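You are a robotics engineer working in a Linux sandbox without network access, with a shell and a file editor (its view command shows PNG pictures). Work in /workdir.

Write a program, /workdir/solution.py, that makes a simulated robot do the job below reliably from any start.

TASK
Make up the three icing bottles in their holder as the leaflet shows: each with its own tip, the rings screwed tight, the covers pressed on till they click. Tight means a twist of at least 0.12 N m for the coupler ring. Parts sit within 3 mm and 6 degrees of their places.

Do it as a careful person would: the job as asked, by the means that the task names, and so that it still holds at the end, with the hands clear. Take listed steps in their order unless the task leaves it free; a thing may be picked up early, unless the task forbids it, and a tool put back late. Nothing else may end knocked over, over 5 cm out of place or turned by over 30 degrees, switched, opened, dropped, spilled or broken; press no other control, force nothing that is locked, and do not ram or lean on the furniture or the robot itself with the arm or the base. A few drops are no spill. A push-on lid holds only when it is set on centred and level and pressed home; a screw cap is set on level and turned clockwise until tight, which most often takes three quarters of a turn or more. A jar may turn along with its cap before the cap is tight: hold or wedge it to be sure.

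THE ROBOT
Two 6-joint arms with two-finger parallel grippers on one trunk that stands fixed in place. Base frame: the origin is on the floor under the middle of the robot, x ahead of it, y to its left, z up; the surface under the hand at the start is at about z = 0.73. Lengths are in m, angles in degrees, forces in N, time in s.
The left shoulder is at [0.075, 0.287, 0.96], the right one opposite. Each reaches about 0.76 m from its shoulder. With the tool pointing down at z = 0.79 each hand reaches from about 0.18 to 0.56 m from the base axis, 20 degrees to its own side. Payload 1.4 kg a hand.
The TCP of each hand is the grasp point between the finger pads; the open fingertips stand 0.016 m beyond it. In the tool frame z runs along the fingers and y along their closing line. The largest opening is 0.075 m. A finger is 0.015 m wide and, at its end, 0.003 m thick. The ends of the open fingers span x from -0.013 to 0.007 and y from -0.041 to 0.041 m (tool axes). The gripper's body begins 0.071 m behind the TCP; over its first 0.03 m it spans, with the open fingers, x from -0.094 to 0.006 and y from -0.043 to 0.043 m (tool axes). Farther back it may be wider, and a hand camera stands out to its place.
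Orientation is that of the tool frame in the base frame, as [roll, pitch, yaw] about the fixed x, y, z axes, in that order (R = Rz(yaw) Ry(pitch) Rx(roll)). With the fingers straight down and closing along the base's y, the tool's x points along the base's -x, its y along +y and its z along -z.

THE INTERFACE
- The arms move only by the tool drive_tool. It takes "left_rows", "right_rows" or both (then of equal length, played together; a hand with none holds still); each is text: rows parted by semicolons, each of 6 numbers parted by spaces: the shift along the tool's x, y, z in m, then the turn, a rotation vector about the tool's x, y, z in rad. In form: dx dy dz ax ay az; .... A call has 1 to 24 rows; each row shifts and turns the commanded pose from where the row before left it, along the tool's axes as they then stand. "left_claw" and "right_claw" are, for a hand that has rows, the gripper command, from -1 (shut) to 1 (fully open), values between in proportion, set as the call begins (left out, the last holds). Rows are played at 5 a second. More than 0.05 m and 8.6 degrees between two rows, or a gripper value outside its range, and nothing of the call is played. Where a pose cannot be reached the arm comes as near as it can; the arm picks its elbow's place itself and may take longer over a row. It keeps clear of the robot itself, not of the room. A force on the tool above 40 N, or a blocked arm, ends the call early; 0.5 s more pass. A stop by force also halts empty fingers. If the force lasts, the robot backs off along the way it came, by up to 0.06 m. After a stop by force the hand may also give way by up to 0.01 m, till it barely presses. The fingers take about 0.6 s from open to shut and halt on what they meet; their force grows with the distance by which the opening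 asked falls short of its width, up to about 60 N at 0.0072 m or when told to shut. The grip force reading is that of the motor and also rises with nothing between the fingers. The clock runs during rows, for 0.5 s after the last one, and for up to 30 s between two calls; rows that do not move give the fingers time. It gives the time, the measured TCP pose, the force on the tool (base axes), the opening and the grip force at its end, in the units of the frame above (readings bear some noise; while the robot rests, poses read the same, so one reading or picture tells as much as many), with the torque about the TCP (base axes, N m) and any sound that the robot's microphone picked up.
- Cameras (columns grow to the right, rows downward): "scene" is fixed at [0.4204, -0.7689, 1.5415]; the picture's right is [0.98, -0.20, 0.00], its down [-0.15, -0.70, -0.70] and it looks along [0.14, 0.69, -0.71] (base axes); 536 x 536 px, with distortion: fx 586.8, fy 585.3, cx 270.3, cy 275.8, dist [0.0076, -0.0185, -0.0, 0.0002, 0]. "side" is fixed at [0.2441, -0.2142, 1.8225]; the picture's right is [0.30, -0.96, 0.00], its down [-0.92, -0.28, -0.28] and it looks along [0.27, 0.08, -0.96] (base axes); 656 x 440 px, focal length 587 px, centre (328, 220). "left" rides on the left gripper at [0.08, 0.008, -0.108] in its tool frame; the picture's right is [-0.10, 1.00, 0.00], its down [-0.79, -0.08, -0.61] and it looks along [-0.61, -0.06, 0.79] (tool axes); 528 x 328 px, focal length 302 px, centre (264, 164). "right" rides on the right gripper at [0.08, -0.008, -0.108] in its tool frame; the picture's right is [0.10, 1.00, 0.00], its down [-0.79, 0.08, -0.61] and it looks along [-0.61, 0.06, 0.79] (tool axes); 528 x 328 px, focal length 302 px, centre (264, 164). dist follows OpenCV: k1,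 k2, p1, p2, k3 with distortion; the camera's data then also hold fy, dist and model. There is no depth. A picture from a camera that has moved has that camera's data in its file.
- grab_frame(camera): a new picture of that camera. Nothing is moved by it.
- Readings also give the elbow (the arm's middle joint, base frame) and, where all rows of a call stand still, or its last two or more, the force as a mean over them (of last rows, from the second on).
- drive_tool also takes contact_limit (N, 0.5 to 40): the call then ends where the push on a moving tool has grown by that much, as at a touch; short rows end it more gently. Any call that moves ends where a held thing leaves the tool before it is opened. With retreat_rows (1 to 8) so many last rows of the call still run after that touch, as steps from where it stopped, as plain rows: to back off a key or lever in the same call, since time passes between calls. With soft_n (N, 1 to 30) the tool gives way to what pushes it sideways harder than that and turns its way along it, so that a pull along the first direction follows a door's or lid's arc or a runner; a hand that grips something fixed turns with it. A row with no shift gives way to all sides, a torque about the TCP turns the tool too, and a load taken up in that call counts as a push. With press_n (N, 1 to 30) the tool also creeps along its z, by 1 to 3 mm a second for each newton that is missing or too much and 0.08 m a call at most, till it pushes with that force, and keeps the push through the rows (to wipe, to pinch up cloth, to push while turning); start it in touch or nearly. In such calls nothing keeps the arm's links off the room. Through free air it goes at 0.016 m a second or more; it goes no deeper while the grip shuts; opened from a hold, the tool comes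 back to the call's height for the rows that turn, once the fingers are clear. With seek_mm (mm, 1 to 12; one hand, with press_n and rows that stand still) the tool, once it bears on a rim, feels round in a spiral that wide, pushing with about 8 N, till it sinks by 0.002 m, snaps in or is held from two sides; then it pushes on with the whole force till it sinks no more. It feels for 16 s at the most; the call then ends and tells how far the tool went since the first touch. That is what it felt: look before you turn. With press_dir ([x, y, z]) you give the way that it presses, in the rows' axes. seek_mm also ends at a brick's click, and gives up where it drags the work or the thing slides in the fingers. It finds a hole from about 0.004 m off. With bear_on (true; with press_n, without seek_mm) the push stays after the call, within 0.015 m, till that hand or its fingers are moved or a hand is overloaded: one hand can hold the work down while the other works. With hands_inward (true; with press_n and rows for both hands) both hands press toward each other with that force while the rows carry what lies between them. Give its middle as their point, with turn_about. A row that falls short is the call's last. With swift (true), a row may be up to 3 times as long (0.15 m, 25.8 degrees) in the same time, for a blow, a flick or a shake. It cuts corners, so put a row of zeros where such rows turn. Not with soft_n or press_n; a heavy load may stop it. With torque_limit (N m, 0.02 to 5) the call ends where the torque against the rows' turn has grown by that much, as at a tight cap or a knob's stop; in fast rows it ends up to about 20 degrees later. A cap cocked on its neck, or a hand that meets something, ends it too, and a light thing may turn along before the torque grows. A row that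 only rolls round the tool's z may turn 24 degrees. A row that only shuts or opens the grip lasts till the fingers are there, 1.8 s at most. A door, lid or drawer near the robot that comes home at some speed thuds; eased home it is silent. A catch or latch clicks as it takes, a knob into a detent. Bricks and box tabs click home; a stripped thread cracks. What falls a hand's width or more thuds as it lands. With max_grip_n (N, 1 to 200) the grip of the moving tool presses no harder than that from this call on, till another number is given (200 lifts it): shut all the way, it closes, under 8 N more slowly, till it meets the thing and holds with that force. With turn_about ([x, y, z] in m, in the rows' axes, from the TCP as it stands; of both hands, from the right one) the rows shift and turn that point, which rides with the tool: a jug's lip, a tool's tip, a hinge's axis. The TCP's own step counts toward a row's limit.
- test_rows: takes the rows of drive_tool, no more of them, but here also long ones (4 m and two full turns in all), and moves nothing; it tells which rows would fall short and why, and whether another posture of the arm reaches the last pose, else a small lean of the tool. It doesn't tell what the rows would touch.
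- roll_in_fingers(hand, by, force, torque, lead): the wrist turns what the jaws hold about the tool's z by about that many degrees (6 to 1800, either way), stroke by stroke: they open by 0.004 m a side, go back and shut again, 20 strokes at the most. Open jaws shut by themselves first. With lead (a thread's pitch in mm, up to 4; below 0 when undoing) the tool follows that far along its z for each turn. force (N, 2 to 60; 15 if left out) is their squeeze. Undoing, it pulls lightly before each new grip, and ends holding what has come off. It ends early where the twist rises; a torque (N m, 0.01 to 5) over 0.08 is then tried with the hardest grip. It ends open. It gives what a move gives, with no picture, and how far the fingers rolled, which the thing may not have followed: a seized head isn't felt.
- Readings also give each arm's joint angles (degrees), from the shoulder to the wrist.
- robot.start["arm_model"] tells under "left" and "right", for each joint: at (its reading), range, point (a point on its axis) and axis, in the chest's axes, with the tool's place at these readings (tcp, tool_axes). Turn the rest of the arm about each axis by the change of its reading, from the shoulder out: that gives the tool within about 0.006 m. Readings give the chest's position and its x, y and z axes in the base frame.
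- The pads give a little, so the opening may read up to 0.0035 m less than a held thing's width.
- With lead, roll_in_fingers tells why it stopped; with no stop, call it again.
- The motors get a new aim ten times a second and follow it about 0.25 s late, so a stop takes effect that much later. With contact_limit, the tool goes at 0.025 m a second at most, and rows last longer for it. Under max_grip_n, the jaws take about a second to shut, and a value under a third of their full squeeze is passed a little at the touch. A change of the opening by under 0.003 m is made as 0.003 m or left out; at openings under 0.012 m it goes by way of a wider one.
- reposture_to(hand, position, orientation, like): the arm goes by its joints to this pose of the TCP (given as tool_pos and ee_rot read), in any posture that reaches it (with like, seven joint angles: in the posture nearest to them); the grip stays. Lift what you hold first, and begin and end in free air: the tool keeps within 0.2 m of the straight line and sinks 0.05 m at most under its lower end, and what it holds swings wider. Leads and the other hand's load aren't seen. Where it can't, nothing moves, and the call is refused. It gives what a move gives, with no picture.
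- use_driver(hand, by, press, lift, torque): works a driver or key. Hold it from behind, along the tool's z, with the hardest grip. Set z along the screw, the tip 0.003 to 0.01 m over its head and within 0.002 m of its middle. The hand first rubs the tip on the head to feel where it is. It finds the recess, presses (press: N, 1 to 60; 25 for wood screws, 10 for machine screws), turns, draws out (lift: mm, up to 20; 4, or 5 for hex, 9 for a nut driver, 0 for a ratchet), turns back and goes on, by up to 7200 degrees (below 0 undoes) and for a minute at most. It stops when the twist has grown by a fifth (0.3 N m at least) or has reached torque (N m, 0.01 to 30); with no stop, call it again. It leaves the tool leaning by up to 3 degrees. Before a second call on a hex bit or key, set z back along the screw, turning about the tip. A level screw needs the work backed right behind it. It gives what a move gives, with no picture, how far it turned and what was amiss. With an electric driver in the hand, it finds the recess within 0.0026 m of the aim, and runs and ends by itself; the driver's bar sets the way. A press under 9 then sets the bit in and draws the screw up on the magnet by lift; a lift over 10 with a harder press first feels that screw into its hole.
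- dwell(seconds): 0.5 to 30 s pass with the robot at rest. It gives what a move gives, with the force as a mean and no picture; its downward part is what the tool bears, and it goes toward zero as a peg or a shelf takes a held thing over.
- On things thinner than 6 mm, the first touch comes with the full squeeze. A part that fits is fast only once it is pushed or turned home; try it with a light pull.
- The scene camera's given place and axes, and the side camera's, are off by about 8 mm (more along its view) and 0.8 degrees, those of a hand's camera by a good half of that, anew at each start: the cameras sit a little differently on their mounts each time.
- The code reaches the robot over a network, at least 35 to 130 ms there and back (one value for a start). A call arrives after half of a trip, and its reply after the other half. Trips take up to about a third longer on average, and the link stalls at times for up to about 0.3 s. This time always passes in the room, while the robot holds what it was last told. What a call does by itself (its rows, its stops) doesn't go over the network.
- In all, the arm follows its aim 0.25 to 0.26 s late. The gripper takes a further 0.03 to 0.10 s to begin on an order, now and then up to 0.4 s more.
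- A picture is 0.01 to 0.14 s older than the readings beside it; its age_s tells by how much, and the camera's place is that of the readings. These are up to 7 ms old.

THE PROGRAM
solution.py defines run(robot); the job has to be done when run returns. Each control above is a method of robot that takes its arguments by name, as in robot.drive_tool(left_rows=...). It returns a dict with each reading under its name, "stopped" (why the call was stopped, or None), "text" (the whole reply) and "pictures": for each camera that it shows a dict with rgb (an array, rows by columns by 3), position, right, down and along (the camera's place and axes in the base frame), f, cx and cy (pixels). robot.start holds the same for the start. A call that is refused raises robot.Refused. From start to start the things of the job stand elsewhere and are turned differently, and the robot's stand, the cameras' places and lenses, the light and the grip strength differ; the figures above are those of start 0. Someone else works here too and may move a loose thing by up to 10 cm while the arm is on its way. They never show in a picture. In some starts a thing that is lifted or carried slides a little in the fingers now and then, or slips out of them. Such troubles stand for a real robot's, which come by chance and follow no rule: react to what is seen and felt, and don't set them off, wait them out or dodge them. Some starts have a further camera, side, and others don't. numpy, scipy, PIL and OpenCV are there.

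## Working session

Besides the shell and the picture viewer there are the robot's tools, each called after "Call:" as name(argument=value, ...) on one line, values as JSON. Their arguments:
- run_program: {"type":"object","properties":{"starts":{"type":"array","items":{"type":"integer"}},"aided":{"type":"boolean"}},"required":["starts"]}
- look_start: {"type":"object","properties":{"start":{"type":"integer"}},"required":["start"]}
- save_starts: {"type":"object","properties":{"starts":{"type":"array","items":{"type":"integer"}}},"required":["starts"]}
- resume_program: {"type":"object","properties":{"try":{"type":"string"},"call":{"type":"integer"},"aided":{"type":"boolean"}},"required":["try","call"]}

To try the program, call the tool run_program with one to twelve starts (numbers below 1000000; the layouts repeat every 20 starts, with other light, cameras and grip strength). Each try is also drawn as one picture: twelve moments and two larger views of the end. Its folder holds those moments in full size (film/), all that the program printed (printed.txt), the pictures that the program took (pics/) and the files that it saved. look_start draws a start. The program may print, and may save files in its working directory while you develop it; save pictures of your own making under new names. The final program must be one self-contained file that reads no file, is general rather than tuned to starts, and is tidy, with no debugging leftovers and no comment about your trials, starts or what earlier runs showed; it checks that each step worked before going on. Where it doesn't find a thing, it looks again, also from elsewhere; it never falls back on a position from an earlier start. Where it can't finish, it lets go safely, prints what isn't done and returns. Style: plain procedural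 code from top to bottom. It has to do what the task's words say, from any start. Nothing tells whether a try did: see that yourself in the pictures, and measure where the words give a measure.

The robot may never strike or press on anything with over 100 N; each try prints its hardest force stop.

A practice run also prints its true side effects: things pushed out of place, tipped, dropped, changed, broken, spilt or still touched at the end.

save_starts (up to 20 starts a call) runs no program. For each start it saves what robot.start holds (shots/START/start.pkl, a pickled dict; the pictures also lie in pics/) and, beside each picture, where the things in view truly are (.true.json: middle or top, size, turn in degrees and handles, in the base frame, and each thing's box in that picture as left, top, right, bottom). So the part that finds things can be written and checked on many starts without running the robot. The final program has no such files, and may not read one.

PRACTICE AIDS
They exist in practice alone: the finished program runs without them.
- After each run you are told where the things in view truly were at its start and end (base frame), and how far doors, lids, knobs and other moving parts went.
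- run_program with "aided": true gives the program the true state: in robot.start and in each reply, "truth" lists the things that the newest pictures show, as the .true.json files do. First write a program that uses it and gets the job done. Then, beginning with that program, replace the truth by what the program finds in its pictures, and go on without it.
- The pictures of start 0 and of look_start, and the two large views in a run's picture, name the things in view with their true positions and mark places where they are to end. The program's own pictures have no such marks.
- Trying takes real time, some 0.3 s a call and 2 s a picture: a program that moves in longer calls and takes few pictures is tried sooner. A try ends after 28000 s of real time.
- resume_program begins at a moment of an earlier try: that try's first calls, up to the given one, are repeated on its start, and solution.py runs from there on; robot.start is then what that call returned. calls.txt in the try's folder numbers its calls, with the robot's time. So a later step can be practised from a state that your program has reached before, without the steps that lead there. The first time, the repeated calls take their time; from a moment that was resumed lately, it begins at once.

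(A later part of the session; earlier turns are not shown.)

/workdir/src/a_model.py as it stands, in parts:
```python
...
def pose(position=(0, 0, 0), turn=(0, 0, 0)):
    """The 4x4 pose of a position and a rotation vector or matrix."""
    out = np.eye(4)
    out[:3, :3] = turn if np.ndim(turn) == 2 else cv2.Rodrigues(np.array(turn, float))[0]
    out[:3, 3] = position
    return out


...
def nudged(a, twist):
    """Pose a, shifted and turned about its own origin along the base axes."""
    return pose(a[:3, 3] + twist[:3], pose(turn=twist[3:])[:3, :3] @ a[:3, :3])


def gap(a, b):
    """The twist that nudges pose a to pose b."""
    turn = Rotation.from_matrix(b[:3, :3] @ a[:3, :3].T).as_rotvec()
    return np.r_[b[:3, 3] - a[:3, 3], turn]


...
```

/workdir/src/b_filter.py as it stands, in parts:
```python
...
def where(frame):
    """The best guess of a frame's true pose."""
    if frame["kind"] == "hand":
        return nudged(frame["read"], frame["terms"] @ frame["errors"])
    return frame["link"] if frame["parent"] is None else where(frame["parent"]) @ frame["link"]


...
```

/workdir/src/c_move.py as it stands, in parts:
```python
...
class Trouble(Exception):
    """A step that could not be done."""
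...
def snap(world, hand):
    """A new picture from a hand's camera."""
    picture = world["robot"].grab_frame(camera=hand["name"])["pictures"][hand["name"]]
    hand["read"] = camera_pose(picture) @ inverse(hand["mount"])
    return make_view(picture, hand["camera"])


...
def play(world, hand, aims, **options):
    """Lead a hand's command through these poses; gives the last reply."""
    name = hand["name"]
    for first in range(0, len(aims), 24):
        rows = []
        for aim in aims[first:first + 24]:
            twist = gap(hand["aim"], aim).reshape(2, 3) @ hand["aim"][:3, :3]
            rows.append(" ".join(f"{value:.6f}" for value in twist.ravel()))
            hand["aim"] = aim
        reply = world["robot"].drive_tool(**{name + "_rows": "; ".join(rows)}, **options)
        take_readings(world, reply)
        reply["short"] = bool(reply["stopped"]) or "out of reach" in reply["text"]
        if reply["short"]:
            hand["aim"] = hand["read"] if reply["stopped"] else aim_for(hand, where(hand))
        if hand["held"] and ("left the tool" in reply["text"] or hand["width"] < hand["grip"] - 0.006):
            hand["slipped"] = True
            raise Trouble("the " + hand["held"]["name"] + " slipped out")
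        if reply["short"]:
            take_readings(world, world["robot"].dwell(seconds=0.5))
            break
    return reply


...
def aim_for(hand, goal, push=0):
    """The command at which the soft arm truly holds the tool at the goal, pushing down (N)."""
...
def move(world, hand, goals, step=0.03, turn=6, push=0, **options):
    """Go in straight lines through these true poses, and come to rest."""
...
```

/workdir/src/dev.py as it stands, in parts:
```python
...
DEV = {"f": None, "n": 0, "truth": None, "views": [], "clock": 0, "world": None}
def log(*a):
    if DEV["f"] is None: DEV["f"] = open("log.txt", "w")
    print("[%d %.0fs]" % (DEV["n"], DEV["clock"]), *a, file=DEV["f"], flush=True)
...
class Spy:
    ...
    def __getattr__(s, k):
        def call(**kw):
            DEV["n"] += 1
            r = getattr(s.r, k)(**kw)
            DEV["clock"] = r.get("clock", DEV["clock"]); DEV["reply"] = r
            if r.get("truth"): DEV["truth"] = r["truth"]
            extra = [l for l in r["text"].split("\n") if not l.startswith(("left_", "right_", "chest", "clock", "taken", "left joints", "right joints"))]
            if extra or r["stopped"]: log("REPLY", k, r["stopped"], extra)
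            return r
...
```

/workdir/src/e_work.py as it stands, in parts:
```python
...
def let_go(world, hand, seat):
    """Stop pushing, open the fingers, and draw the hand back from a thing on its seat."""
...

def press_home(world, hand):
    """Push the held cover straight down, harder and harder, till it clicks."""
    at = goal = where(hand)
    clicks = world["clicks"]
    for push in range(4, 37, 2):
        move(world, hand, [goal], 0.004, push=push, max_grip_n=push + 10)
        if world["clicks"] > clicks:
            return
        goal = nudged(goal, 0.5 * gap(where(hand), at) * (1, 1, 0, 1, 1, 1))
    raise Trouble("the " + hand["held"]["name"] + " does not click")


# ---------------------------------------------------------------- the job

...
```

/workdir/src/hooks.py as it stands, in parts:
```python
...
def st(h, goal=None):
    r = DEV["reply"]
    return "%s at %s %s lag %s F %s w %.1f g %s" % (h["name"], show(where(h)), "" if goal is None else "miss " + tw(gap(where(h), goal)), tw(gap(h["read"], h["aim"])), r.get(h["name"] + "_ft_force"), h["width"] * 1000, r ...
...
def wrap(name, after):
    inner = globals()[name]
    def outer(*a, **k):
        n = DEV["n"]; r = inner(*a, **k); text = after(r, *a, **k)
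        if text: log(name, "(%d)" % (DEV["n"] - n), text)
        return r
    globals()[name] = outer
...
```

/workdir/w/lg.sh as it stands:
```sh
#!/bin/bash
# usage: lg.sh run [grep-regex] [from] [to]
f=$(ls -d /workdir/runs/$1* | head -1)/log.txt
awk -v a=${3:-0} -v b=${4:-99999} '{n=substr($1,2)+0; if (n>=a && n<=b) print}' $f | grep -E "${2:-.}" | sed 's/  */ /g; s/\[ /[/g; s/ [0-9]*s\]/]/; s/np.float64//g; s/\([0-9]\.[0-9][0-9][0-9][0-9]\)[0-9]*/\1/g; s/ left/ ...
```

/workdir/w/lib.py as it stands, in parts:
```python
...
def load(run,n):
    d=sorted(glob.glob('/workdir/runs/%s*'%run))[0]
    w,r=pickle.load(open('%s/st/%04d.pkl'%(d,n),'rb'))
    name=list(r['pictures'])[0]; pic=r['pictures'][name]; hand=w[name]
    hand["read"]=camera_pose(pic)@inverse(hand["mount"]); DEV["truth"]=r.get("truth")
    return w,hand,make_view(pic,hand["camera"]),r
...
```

```bash
cd /workdir && cat > w/t14.py <<'E'
import glob,pickle,sys
for run in sys.argv[1:]:
    d=glob.glob('/workdir/runs/%s*'%run)[0]; last={}; out={}
    for f in sorted(glob.glob(d+'/st/*.pkl')):
        pre,r=pickle.load(open(f,'rb'))
        for t in r.get('truth') or []:
            if ('icing' in t['name'] and abs(t['centre'][2]-.802)<.002) or 'holder' in t['name']:
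                v=(t['yaw'],t['tilt'])
                if last.get(t['name'])!=v: out.setdefault(t['name'],[]).append('%d:%g/%g'%(int(f[-8:-4]),*v))
                last[t['name']]=v
    for k,v in out.items(): print(run,k,' '.join(v))
E
python3 w/t14.py 019_start0 019_start3; python3 - <<'E'
import pickle
pre,r=pickle.load(open('/workdir/runs/019_start3/st/0974.pkl','rb'))
print(r['truth'][:3])
E
```

```text
019_start0 marble bottle holder 14:-90/0
019_start0 yellow icing bottle 69:-90/1 74:-90/0 210:-91/0 349:-90/1 354:-90/0 373:-93/0 380:-94/0 408:-95/0 416:-94/0 432:-95/0 440:-94/0 462:-95/0 493:-93/0 507:-95/0 889:-92/0
019_start0 green icing bottle 119:-90/0 247:-91/1 252:-91/0 548:-89/2 553:-90/0 569:-94/0 590:-95/0 599:-94/0 623:-95/0 631:-94/0 674:-95/0 927:-93/0 959:-90/0
019_start0 pink icing bottle 166:-90/0 294:-90/1 299:-90/0 712:-90/2 713:-90/1 717:-90/0 732:-94/0 741:-95/0 771:-94/0 805:-93/0 814:-90/0 841:-94/0 1006:-90/2 1037:-89/0 1061:-90/0
019_start3 marble bottle holder 14:-90/0
019_start3 yellow icing bottle 62:-89/0 328:-90/1 333:-90/0 350:-94/0 465:-95/0 486:-94/0 668:-95/0 858:-91/0 870:-90/0
019_start3 green icing bottle 81:-99/0 112:-90/1 117:-90/0 236:-91/1 241:-91/0 530:-91/1 535:-91/0 551:-94/0 583:-93/0 597:-94/0 608:-93/0 626:-94/0 640:-95/0
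019_start3 pink icing bottle 131:-84/1 158:-90/1 163:-90/0 708:-90/2 713:-90/0 731:-92/0 738:-93/0 746:-94/0 753:-93/0 760:-94/0 766:-93/0 794:-91/0 802:-95/0 962:-94/0 974:-92/0
[{'name': 'marble bottle holder', 'centre': [0.533, 0.035, 0.761], 'size': [0.256, 0.084, 0.046], 'yaw': -90.0, 'tilt': 0, 'foot_top_z': [0.738, 0.784]}, {'name': 'pink icing bottle', 'centre': [0.533, 0.116, 0.802], 'size': [0.044, 0.044, 0.111], 'yaw': -92.0, 'tilt': 0, 'foot_top_z': [0.747, 0.858]}, {'name': 'gold piping tip', 'centre': [0.532, 0.116, 0.868], 'size': [0.028, 0.028, 0.042], 'yaw': -80.0, 'tilt': 0, 'foot_top_z': [0.847, 0.889]}]
```

```bash
cd /workdir && python3 - <<'E'
import re
p='src/c_move.py'; s=open(p).read()
old=s[s.index('            twist = gap(hand["aim"], aim).reshape(2, 3)'):s.index('        reply = world["robot"].drive_tool')]
new='''            row = np.round(gap(hand["aim"], aim).reshape(2, 3) @ hand["aim"][:3, :3], 4)
            rows.append(" ".join(f"{value:.4f}" for value in row.ravel()))
            hand["aim"] = hand["aim"] @ pose(*row)
'''
s=s.replace(old,new)
open(p,'w').write(s)
p='src/dev.py'; s=open(p).read()
s=s.replace('"taken", "left joints"','"taken", "stops so far", "left joints"')
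open(p,'w').write(s)
E
cat > src/exp3.py <<'E'

def truth_line(world, hand):
    snap(world, hand)
    log("   ", " | ".join("%s %s %s/%s" % (t["name"][:12], t["centre"], t["yaw"], t["tilt"]) for t in DEV["truth"] if abs(t["centre"][1] - .035) < .02 and "board" not in t["name"]))
def run(robot):
    world = pickle.load(open("/workdir/runs/019_start0/st/0928.pkl", "rb"))[0]; world["robot"] = Spy(robot); DEV["n"] = 928
    hand = world["right"]; at = goal = where(hand)
    truth_line(world, world["left"])
    for push in range(4, 21, 2):
        move(world, hand, [goal], 0.004, push=push, max_grip_n=push + 10)
        goal = nudged(goal, 0.5 * gap(where(hand), at) * (1, 1, 0, 1, 1, 1))
        if push % 4 == 2: truth_line(world, world["left"]); truth_line(world, hand)
        if world["clicks"] > 1 or DEV["reply"]["stopped"]: break
    log("END")
E
cd src && cat a_model.py b_filter.py c_move.py d_look.py d_plan.py e_work.py dev.py hooks.py exp3.py > ../solution.py
```

```text
(no output)
```

Call:
resume_program(try="019_start0", call=928, aided=true)

```text
start 0: the program ran to its end; ended at 1541 s after 19 calls; force stops 0; side effects: cover green is still touched; picture: runs/020_start0/film.png
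truly, at the start (base frame, m): marble bottle holder middle [0.532, 0.035, 0.761], turned -90.0 degrees; pink icing bottle middle [0.582, 0.335, 0.793], turned -84.0 degrees; gold piping tip middle [0.597, -0.15, 0.759], turned -90.0 degrees; green icing bottle middle [0.542, 0.235, 0.793], turned -99.0 degrees; silver piping tip middle [0.447, -0.15, 0.759], turned -90.0 degrees; yellow icing bottle middle [0.472, 0.335, 0.793], turned -76.0 degrees; black piping tip middle [0.522, -0.15, 0.759], turned -90.0 degrees; coupler ring middle [0.447, -0.22, 0.746], turned 180.0 degrees; tip cover middle [0.447, -0.285, 0.748], turned 180.0 degrees; coupler ring middle [0.522, -0.22, 0.746], turned 180.0 degrees; tip cover middle [0.522, -0.285, 0.748], turned 180.0 degrees; coupler ring middle [0.597, -0.22, 0.746], turned 180.0 degrees; tip cover middle [0.597, -0.285, 0.748], turned 180.0 degrees; bottle board middle [0.522, 0.035, 0.734], turned -90.0 degrees
truly, at the end (base frame, m): marble bottle holder middle [0.532, 0.035, 0.761], turned -90.0 degrees; pink icing bottle middle [0.533, 0.117, 0.802], turned -94.0 degrees; gold piping tip middle [0.533, 0.117, 0.868], turned -146.0 degrees; green icing bottle middle [0.533, 0.036, 0.803], turned -90.0 degrees; silver piping tip middle [0.535, 0.037, 0.868], turned -60.0 degrees; yellow icing bottle middle [0.531, -0.046, 0.802], turned -92.0 degrees; black piping tip middle [0.531, -0.047, 0.868], turned -85.0 degrees; coupler ring middle [0.533, 0.117, 0.844], turned -155.0 degrees; tip cover middle [0.447, -0.285, 0.748], turned 180.0 degrees; coupler ring middle [0.534, 0.037, 0.845], turned -162.0 degrees; tip cover middle [0.535, 0.038, 0.887], turned -150.0 degrees; coupler ring middle [0.531, -0.046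, 0.844], turned -168.0 degrees; tip cover middle [0.531, -0.047, 0.885], turned -143.0 degrees; bottle board middle [0.522, 0.035, 0.734], turned -90.0 degrees; icing bottle leaflet middle [0.801, -0.315, 0.863], turned -85.0 degrees
```

```bash
cd /workdir; W=260 w/lg.sh 020_start0
```

```text
[929] marble bottl [0.532, 0.035, 0.761] -90.0/0 | green icing [0.533, 0.036, 0.803] -93.0/0 | silver pipin [0.533, 0.037, 0.868] -63.0/0 | coupler ring [0.533, 0.036, 0.844] -165.0/0 | tip cover [0.533, 0.037, 0.886] -150.0/0
[930] move (1) push 4 Mz 0.01 R at [531.7 31.3 896. ] yaw 29.5 lean 145.3 miss [-0.4 -0. 0.1] [0.1 -0.2 0.7] lag [-13.1 -8.7 -25. ] [-2.7 3.9 0.7] F [-0.6, -0.9, 4.8] w 20.0 g 11.2
[931] move (1) push 6 Mz -0.02 R at [531.7 31.1 895.2] yaw 29.6 lean 145.3 miss [-0.5 0.1 0.9] [0.1 -0.2 0.9] lag [-20. -13.4 -36.2] [-4. 5.9 1. ] F [-0.9, -0.8, 6.9] w 20.0 g 10.7
[932] marble bottl [0.532, 0.035, 0.761] -90.0/0 | green icing [0.533, 0.036, 0.802] -93.0/0 | silver pipin [0.533, 0.036, 0.868] -63.0/0 | coupler ring [0.533, 0.036, 0.844] -165.0/0 | tip cover [0.533, 0.037, 0.886] -151.0/0
[933] marble bottl [0.532, 0.035, 0.761] -90.0/0 | green icing [0.533, 0.036, 0.802] -93.0/0 | silver pipin [0.533, 0.036, 0.868] -63.0/0 | coupler ring [0.533, 0.036, 0.844] -165.0/0 | tip cover [0.533, 0.037, 0.886] -151.0/0
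[934] move (1) push 8 Mz 0.01 R at [531.5 31.1 894.6] yaw 29.7 lean 145.4 miss [-0.4 0.2 1.5] [0.3 -0.4 1.1] lag [-27. -18.2 -47.2] [-5.3 7.8 1.2] F [-0.4, -1.2, 6.9] w 19.7 g 16.7
[935] move (1) push 10 Mz -0.03 R at [531.2 30.9 894. ] yaw 29.7 lean 145.4 miss [-0.2 0.5 2.2] [0.4 -0.5 1.3] lag [-34.2 -23.2 -57.8] [-6.5 9.8 1.4] F [-0.2, -0.7, 10.5] w 19.7 g 16.9
[936] marble bottl [0.532, 0.035, 0.761] -90.0/0 | green icing [0.533, 0.036, 0.802] -93.0/0 | silver pipin [0.533, 0.037, 0.868] -63.0/0 | coupler ring [0.533, 0.036, 0.844] -165.0/0 | tip cover [0.533, 0.037, 0.886] -151.0/0
[937] marble bottl [0.532, 0.035, 0.761] -90.0/0 | green icing [0.533, 0.036, 0.802] -93.0/0 | silver pipin [0.533, 0.037, 0.868] -63.0/0 | coupler ring [0.533, 0.036, 0.844] -165.0/0 | tip cover [0.533, 0.037, 0.886] -151.0/0
[938] move (1) push 12 Mz 0.00 R at [530.8 30.7 893.2] yaw 30.0 lean 145.2 miss [0.3 0.8 3. ] [0.5 -0.4 1.2] lag [-41.5 -28.2 -67.8] [-7.9 12. 1.3] F [-1.1, -0.1, 14.2] w 19.7 g 18.1
[939] move (1) push 14 Mz -0.02 R at [530.5 29.7 892.2] yaw 30.1 lean 145.5 miss [0.9 2.1 4. ] [0.8 -0.6 1.2] lag [-48.7 -32.4 -77.1] [-9. 13.8 1.3] F [-1.5, -0.5, 14.0] w 19.7 g 24.0
[940] marble bottl [0.532, 0.035, 0.761] -90.0/0 | green icing [0.533, 0.036, 0.802] -93.0/0 | silver pipin [0.533, 0.037, 0.867] -63.0/0 | coupler ring [0.533, 0.036, 0.844] -165.0/0 | tip cover [0.533, 0.037, 0.886] -150.0/0
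[941] marble bottl [0.532, 0.035, 0.761] -90.0/0 | green icing [0.533, 0.036, 0.802] -93.0/0 | silver pipin [0.533, 0.037, 0.867] -63.0/0 | coupler ring [0.533, 0.036, 0.844] -165.0/0 | tip cover [0.533, 0.037, 0.886] -150.0/0
[942] move (1) push 16 Mz -0.04 R at [530. 29.6 891.6] yaw 30.2 lean 145.7 miss [1.9 3. 4.5] [1. -0.9 1.1] lag [-55.9 -37.3 -86.9] [-10.2 15.6 1.1] F [-1.3, -0.2, 17.0] w 19.7 g 23.2
[943] move (1) push 18 Mz 0.00 R at [529.5 29.5 890.5] yaw 30.2 lean 145.6 miss [3.1 3.9 5.6] [1.2 -1. 1. ] lag [-63.4 -42.6 -95.9] [-11.6 17.7 1.1] F [-1.6, -1.4, 19.6] w 19.7 g 23.7
[944] marble bottl [0.532, 0.035, 0.761] -90.0/0 | green icing [0.533, 0.036, 0.802] -93.0/0 | silver pipin [0.533, 0.037, 0.867] -63.0/0 | coupler ring [0.533, 0.036, 0.844] -164.0/0 | tip cover [0.534, 0.037, 0.885] -150.0/0
[945] marble bottl [0.532, 0.035, 0.761] -90.0/0 | green icing [0.533, 0.036, 0.802] -93.0/0 | silver pipin [0.533, 0.037, 0.867] -63.0/0 | coupler ring [0.533, 0.036, 0.844] -164.0/0 | tip cover [0.534, 0.037, 0.885] -150.0/0
[946] REPLY drive_tool stopped in row 7 (right hand): the arm was blocked; the commanded pose is now the measured one ['stopped in row 7 (right hand): the arm was blocked; the commanded pose is now the measured one']
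[947] move (2) push 20 Mz 0.00 R at [534.6 32.6 897. ] yaw 30.2 lean 144.1 miss [-1.1 1.6 -0.9] [0.6 0. 1. ] lag [3. 1.7 1.8] [0.5 -0.8 0. ] F [0.0, -0.9, 0.4] w 19.7 g 29.9
[947] END
```

```bash
cd /workdir && ls -l --time-style=full-iso runs/020_start0 | awk '{print $7, $9}' | sort | tail -8; python3 - <<'E'
p='/workdir/src/e_work.py'; s=open(p).read()
old=s[s.index('def press_home'):s.index('# ---------------------------------------------------------------- the job')]
new='''def press_home(world, hand):
    """Push the held cover straight down and ease off, harder each time, till it clicks."""
    at, clicks = where(hand), world["clicks"]
    for force in range(12, 37, 4):
        pushes = np.interp(range(24), (0, 11, 15, 23), (4, force, force, 3))
        play(world, hand, [aim_for(hand, at, push) for push in pushes], max_grip_n=force + 10)
        if world["clicks"] > clicks:
            return
    raise Trouble("the " + hand["held"]["name"] + " does not click")


'''
open(p,'w').write(s.replace(old,new))
E
cat > src/exp3.py <<'E'

def truth_line(world, hand):
    snap(world, hand)
    log("   ", " | ".join("%s %s %s/%s" % (t["name"][:12], t["centre"], t["yaw"], t["tilt"]) for t in DEV["truth"] if abs(t["centre"][1] - .035) < .02 and "board" not in t["name"]))
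wrap("play", lambda r, w, h, aims, **k: "%s %s" % (k, st(h)))
def run(robot):
    world = pickle.load(open("/workdir/runs/019_start0/st/0928.pkl", "rb"))[0]; world["robot"] = Spy(robot); DEV["n"] = 928
    hand = world["right"]
    press_home(world, hand)
    truth_line(world, world["left"])
    let_go(world, hand, world["steps"][0][1])
    truth_line(world, world["left"])
    log("END")
E
cd src && cat a_model.py b_filter.py c_move.py d_look.py d_plan.py e_work.py dev.py hooks.py exp3.py > ../solution.py
```

```text
 
00:00:00.000000000 calls.txt
00:00:00.000000000 film.png
17:33:35.043343520 solution.py
17:33:35.369379124 printed.txt
18:25:17.054191900 pics
18:25:23.909958834 log.txt
18:26:19.189961166 film
```

Call:
resume_program(try="019_start0", call=928, aided=true)

```text
start 0: the program ran to its end; ended at 1552 s after 11 calls; force stops 0; side effects: none; picture: runs/021_start0/film.png
truly, at the start (base frame, m): marble bottle holder middle [0.532, 0.035, 0.761], turned -90.0 degrees; pink icing bottle middle [0.582, 0.335, 0.793], turned -84.0 degrees; gold piping tip middle [0.597, -0.15, 0.759], turned -90.0 degrees; green icing bottle middle [0.542, 0.235, 0.793], turned -99.0 degrees; silver piping tip middle [0.447, -0.15, 0.759], turned -90.0 degrees; yellow icing bottle middle [0.472, 0.335, 0.793], turned -76.0 degrees; black piping tip middle [0.522, -0.15, 0.759], turned -90.0 degrees; coupler ring middle [0.447, -0.22, 0.746], turned 180.0 degrees; tip cover middle [0.447, -0.285, 0.748], turned 180.0 degrees; coupler ring middle [0.522, -0.22, 0.746], turned 180.0 degrees; tip cover middle [0.522, -0.285, 0.748], turned 180.0 degrees; coupler ring middle [0.597, -0.22, 0.746], turned 180.0 degrees; tip cover middle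 [0.597, -0.285, 0.748], turned 180.0 degrees; bottle board middle [0.522, 0.035, 0.734], turned -90.0 degrees
truly, at the end (base frame, m): marble bottle holder middle [0.532, 0.035, 0.761], turned -90.0 degrees; pink icing bottle middle [0.533, 0.117, 0.802], turned -94.0 degrees; gold piping tip middle [0.533, 0.117, 0.868], turned -146.0 degrees; green icing bottle middle [0.533, 0.036, 0.802], turned -92.0 degrees; silver piping tip middle [0.532, 0.036, 0.868], turned -61.0 degrees; yellow icing bottle middle [0.531, -0.046, 0.802], turned -92.0 degrees; black piping tip middle [0.531, -0.047, 0.868], turned -85.0 degrees; coupler ring middle [0.533, 0.117, 0.844], turned -155.0 degrees; tip cover middle [0.447, -0.285, 0.748], turned 180.0 degrees; coupler ring middle [0.533, 0.036, 0.844], turned -164.0 degrees; tip cover middle [0.532, 0.036, 0.885], turned -150.0 degrees; coupler ring middle [0.531, -0.046, 0.844], turned -168.0 degrees; tip cover middle [0.531, -0.047, 0.885], turned -143.0 degrees; bottle board middle [0.522, 0.035, 0.734], turned -90.0 degrees
```

```bash
cd /workdir; W=260 w/lg.sh 021_start0
```

```text
[929] play (1) {'max_grip_n': 22} R at [531.7 31.7 896.7] yaw 29.3 lean 145.0 lag [-9.8 -6.9 -19.5] [-1.9 3.3 0.9] F [3.1, 1.8, 5.1] w 19.7 g 17.6
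[930] play (1) {'max_grip_n': 26} R at [532.6 31.1 896.4] yaw 29.0 lean 145.0 lag [-10.6 -6.3 -19.3] [-2. 3.2 1.1] F [-1.3, -0.7, 5.4] w 19.7 g 24.2
[931] play (1) {'max_grip_n': 30} R at [532.4 31.1 896. ] yaw 29.1 lean 145.1 lag [-10.5 -6.3 -18.8] [-2. 3.1 1.1] F [-2.9, -2.9, 3.0] w 19.7 g 29.4
[932] play (1) {'max_grip_n': 34} R at [532.8 31.4 895.4] yaw 29.0 lean 145.0 lag [-10.9 -6.6 -18.3] [-2. 3.2 1.1] F [-3.5, -1.3, 4.0] w 19.7 g 30.0
[933] REPLY drive_tool stopped in row 14 (right hand): the arm was blocked; the commanded pose is now the measured one ['heard: snap', 'stopped in row 14 (right hand): the arm was blocked; the commanded pose is now the measured one']
[934] play (2) {'max_grip_n': 38} R at [533.9 31.6 895.1] yaw 29.1 lean 145.1 lag [0.4 -0.1 0.1] [-0. -0.1 0. ] F [-2.3, -1.6, 3.1] w 19.4 g 36.0
[935] marble bottl [0.532, 0.035, 0.761] -90.0/0 | green icing [0.533, 0.036, 0.803] -92.0/1 | silver pipin [0.534, 0.037, 0.868] -62.0/1 | coupler ring [0.534, 0.036, 0.844] -164.0/1 | tip cover [0.535, 0.037, 0.885] -151.0/1
[936] play (1) {} R at [533.7 31.6 894.9] yaw 29.1 lean 145.1 lag [0.3 -0. 0.1] [-0. -0. 0.] F [-0.3, 0.0, 2.4] w 19.4 g 36.2
[937] play (1) {'max_grip_n': 200, 'right_claw': -0.0399} R at [533.3 31.7 893.6] yaw 29.1 lean 145.2 lag [0.7 -0.1 1.4] [0. -0.1 0. ] F [0.0, -0.3, 0.5] w 35.4 g 0.1
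[938] play (1) {} R at [506.5 16.2 912.4] yaw 29.3 lean 147.9 lag [4.8 3.6 17.6] [1.5 -2.3 -0.2] F [1.1, 0.3, 0.3] w 35.4 g 0.0
[939] marble bottl [0.532, 0.035, 0.761] -90.0/0 | green icing [0.533, 0.036, 0.802] -92.0/0 | silver pipin [0.532, 0.036, 0.868] -61.0/0 | coupler ring [0.533, 0.036, 0.844] -164.0/0 | tip cover [0.532, 0.036, 0.885] -150.0/0
[939] END
```

```bash
cd /workdir && cat > src/exp3.py <<'E'

def truth_line(world, hand):
    snap(world, hand)
    log("   ", " | ".join("%s %s %s/%s" % (t["name"][:12], t["centre"], t["yaw"], t["tilt"]) for t in DEV["truth"] if abs(t["centre"][1] - .035) < .02 and "board" not in t["name"]))
wrap("play", lambda r, w, h, aims, **k: "%s %s" % ({a: b for a, b in k.items() if a != "press_dir"}, st(h)))
def run(robot):
    world = pickle.load(open("/workdir/runs/019_start0/st/0928.pkl", "rb"))[0]; world["robot"] = Spy(robot); DEV["n"] = 928
    hand = world["right"]; at = where(hand)
    for force in (10, 16, 22, 28):
        play(world, hand, [hand["aim"]] * 20, max_grip_n=force + 10, press_n=force, press_dir=list(-hand["aim"][2, :3]))
        truth_line(world, world["left"])
        if world["clicks"] > 1: break
    let_go(world, hand, world["steps"][0][1])
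    truth_line(world, world["left"])
    log("END")
E
cd src && cat a_model.py b_filter.py c_move.py d_look.py d_plan.py e_work.py dev.py hooks.py exp3.py > ../solution.py
```

```text
(no output)
```

Call:
resume_program(try="019_start0", call=928, aided=true)

```text
start 0: the program ran to its end; ended at 1546 s after 13 calls; force stops 0; side effects: none; picture: runs/022_start0/film.png
truly, at the start (base frame, m): marble bottle holder middle [0.532, 0.035, 0.761], turned -90.0 degrees; pink icing bottle middle [0.582, 0.335, 0.793], turned -84.0 degrees; gold piping tip middle [0.597, -0.15, 0.759], turned -90.0 degrees; green icing bottle middle [0.542, 0.235, 0.793], turned -99.0 degrees; silver piping tip middle [0.447, -0.15, 0.759], turned -90.0 degrees; yellow icing bottle middle [0.472, 0.335, 0.793], turned -76.0 degrees; black piping tip middle [0.522, -0.15, 0.759], turned -90.0 degrees; coupler ring middle [0.447, -0.22, 0.746], turned 180.0 degrees; tip cover middle [0.447, -0.285, 0.748], turned 180.0 degrees; coupler ring middle [0.522, -0.22, 0.746], turned 180.0 degrees; tip cover middle [0.522, -0.285, 0.748], turned 180.0 degrees; coupler ring middle [0.597, -0.22, 0.746], turned 180.0 degrees; tip cover middle [0.597, -0.285, 0.748], turned 180.0 degrees; bottle board middle [0.522, 0.035, 0.734], turned -90.0 degrees
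truly, at the end (base frame, m): marble bottle holder middle [0.527, 0.036, 0.761], turned -90.0 degrees; pink icing bottle middle [0.528, 0.118, 0.802], turned -91.0 degrees; gold piping tip middle [0.527, 0.118, 0.868], turned -147.0 degrees; green icing bottle middle [0.527, 0.036, 0.802], turned -89.0 degrees; silver piping tip middle [0.526, 0.036, 0.868], turned -53.0 degrees; yellow icing bottle middle [0.527, -0.046, 0.802], turned -90.0 degrees; black piping tip middle [0.526, -0.046, 0.868], turned -89.0 degrees; coupler ring middle [0.528, 0.118, 0.844], turned -152.0 degrees; tip cover middle [0.443, -0.285, 0.748], turned -180.0 degrees; coupler ring middle [0.527, 0.036, 0.844], turned -161.0 degrees; tip cover middle [0.6, 0.053, 0.748], turned -36.0 degrees; coupler ring middle [0.527, -0.046, 0.844], turned -166.0 degrees; tip cover middle [0.526, -0.046, 0.885], turned -148.0 degrees; bottle board middle [0.517, 0.035, 0.734], turned -90.0 degrees; icing bottle leaflet middle [0.801, -0.315, 0.863], turned -85.0 degrees
```

```bash
cd /workdir; W=300 w/lg.sh 022_start0
```

```text
[929] play (1) {'max_grip_n': 20, 'press_n': 10} R at [536. 34.2 895.1] yaw 30.1 lean 142.6 lag [-11.9 -9.3 -17.1] [-3.1 4.4 0.9] F [-1.9, -1.1, 10.1] w 19.7 g 17.2
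[930] marble bottl [0.532, 0.035, 0.761] -90.0/0 | green icing [0.534, 0.037, 0.803] -92.0/2 | silver pipin [0.536, 0.039, 0.868] -60.0/3 | coupler ring [0.534, 0.038, 0.845] -163.0/2 | tip cover [0.537, 0.04, 0.887] -150.0/2
[931] play (1) {'max_grip_n': 26, 'press_n': 16} R at [544. 39.6 893.3] yaw 30.1 lean 139.7 lag [-19.9 -14.6 -15.3] [-4.8 6.8 0.9] F [-4.3, -3.5, 15.0] w 19.7 g 23.3
[932] marble bottl [0.532, 0.035, 0.761] -90.0/0 | green icing [0.535, 0.038, 0.805] -90.0/7 | silver pipin [0.542, 0.044, 0.869] -59.0/8 | coupler ring [0.539, 0.041, 0.846] -162.0/7 | tip cover [0.545, 0.046, 0.887] -149.0/7
[933] play (1) {'max_grip_n': 32, 'press_n': 22} R at [549.1 41.2 891.8] yaw 29.6 lean 138.0 lag [-25.1 -16.2 -13.7] [-5.3 8.5 1.3] F [-8.8, -6.9, 20.4] w 19.7 g 30.3
[934] marble bottl [0.534, 0.036, 0.762] -90.0/2 | green icing [0.538, 0.039, 0.806] -90.0/8 | silver pipin [0.547, 0.045, 0.87] -59.0/10 | coupler ring [0.543, 0.042, 0.847] -162.0/8 | tip cover [0.55, 0.047, 0.888] -149.0/9
[935] REPLY drive_tool stopped in row 20 (right hand): the arm was blocked; the commanded pose is now the measured one ['stopped in row 20 (right hand): the arm was blocked; the commanded pose is now the measured one']
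[936] play (2) {'max_grip_n': 38, 'press_n': 28} R at [645.5 45.5 881. ] yaw 21.0 lean 115.2 lag [-0.4 0. -0.5] [-0. -0. 0.] F [-4.0, -1.8, 3.0] w 19.7 g 35.6
[937] marble bottl [0.555, 0.036, 0.781] -90.0/37 | green icing [0.583, 0.038, 0.814] -88.0/42 | silver pipin [0.628, 0.043, 0.862] -66.0/43 | coupler ring [0.611, 0.041, 0.845] -156.0/42 | tip cover [0.649, 0.048, 0.881] -153.0/39
[938] play (1) {} R at [644.6 45.2 882.1] yaw 21.1 lean 115.8 lag [1.2 0.3 -1.1] [0.3 -0.6 -0.1] F [-1.4, -1.9, 1.6] w 19.7 g 35.3
[939] REPLY drive_tool None ['heard: thud']
[939] play (1) {'max_grip_n': 200, 'right_claw': -0.0399} R at [644.4 45. 881.8] yaw 21.2 lean 115.9 lag [1.4 0.5 -0.8] [0.3 -0.7 -0.2] F [-0.1, 0.6, 0.4] w 35.7 g 0.1
[940] play (1) {} R at [601.3 28.2 884.9] yaw 22.1 lean 119.4 lag [5.8 2.7 16.5] [1.6 -3.1 -0.8] F [0.1, 0.2, 0.2] w 35.7 g 0.0
[941] marble bottl [0.527, 0.036, 0.761] -90.0/0 | green icing [0.527, 0.036, 0.802] -89.0/0 | silver pipin [0.526, 0.036, 0.868] -53.0/0 | coupler ring [0.527, 0.036, 0.844] -161.0/0 | tip cover [0.6, 0.053, 0.748] -36.0/91
[941] END
```

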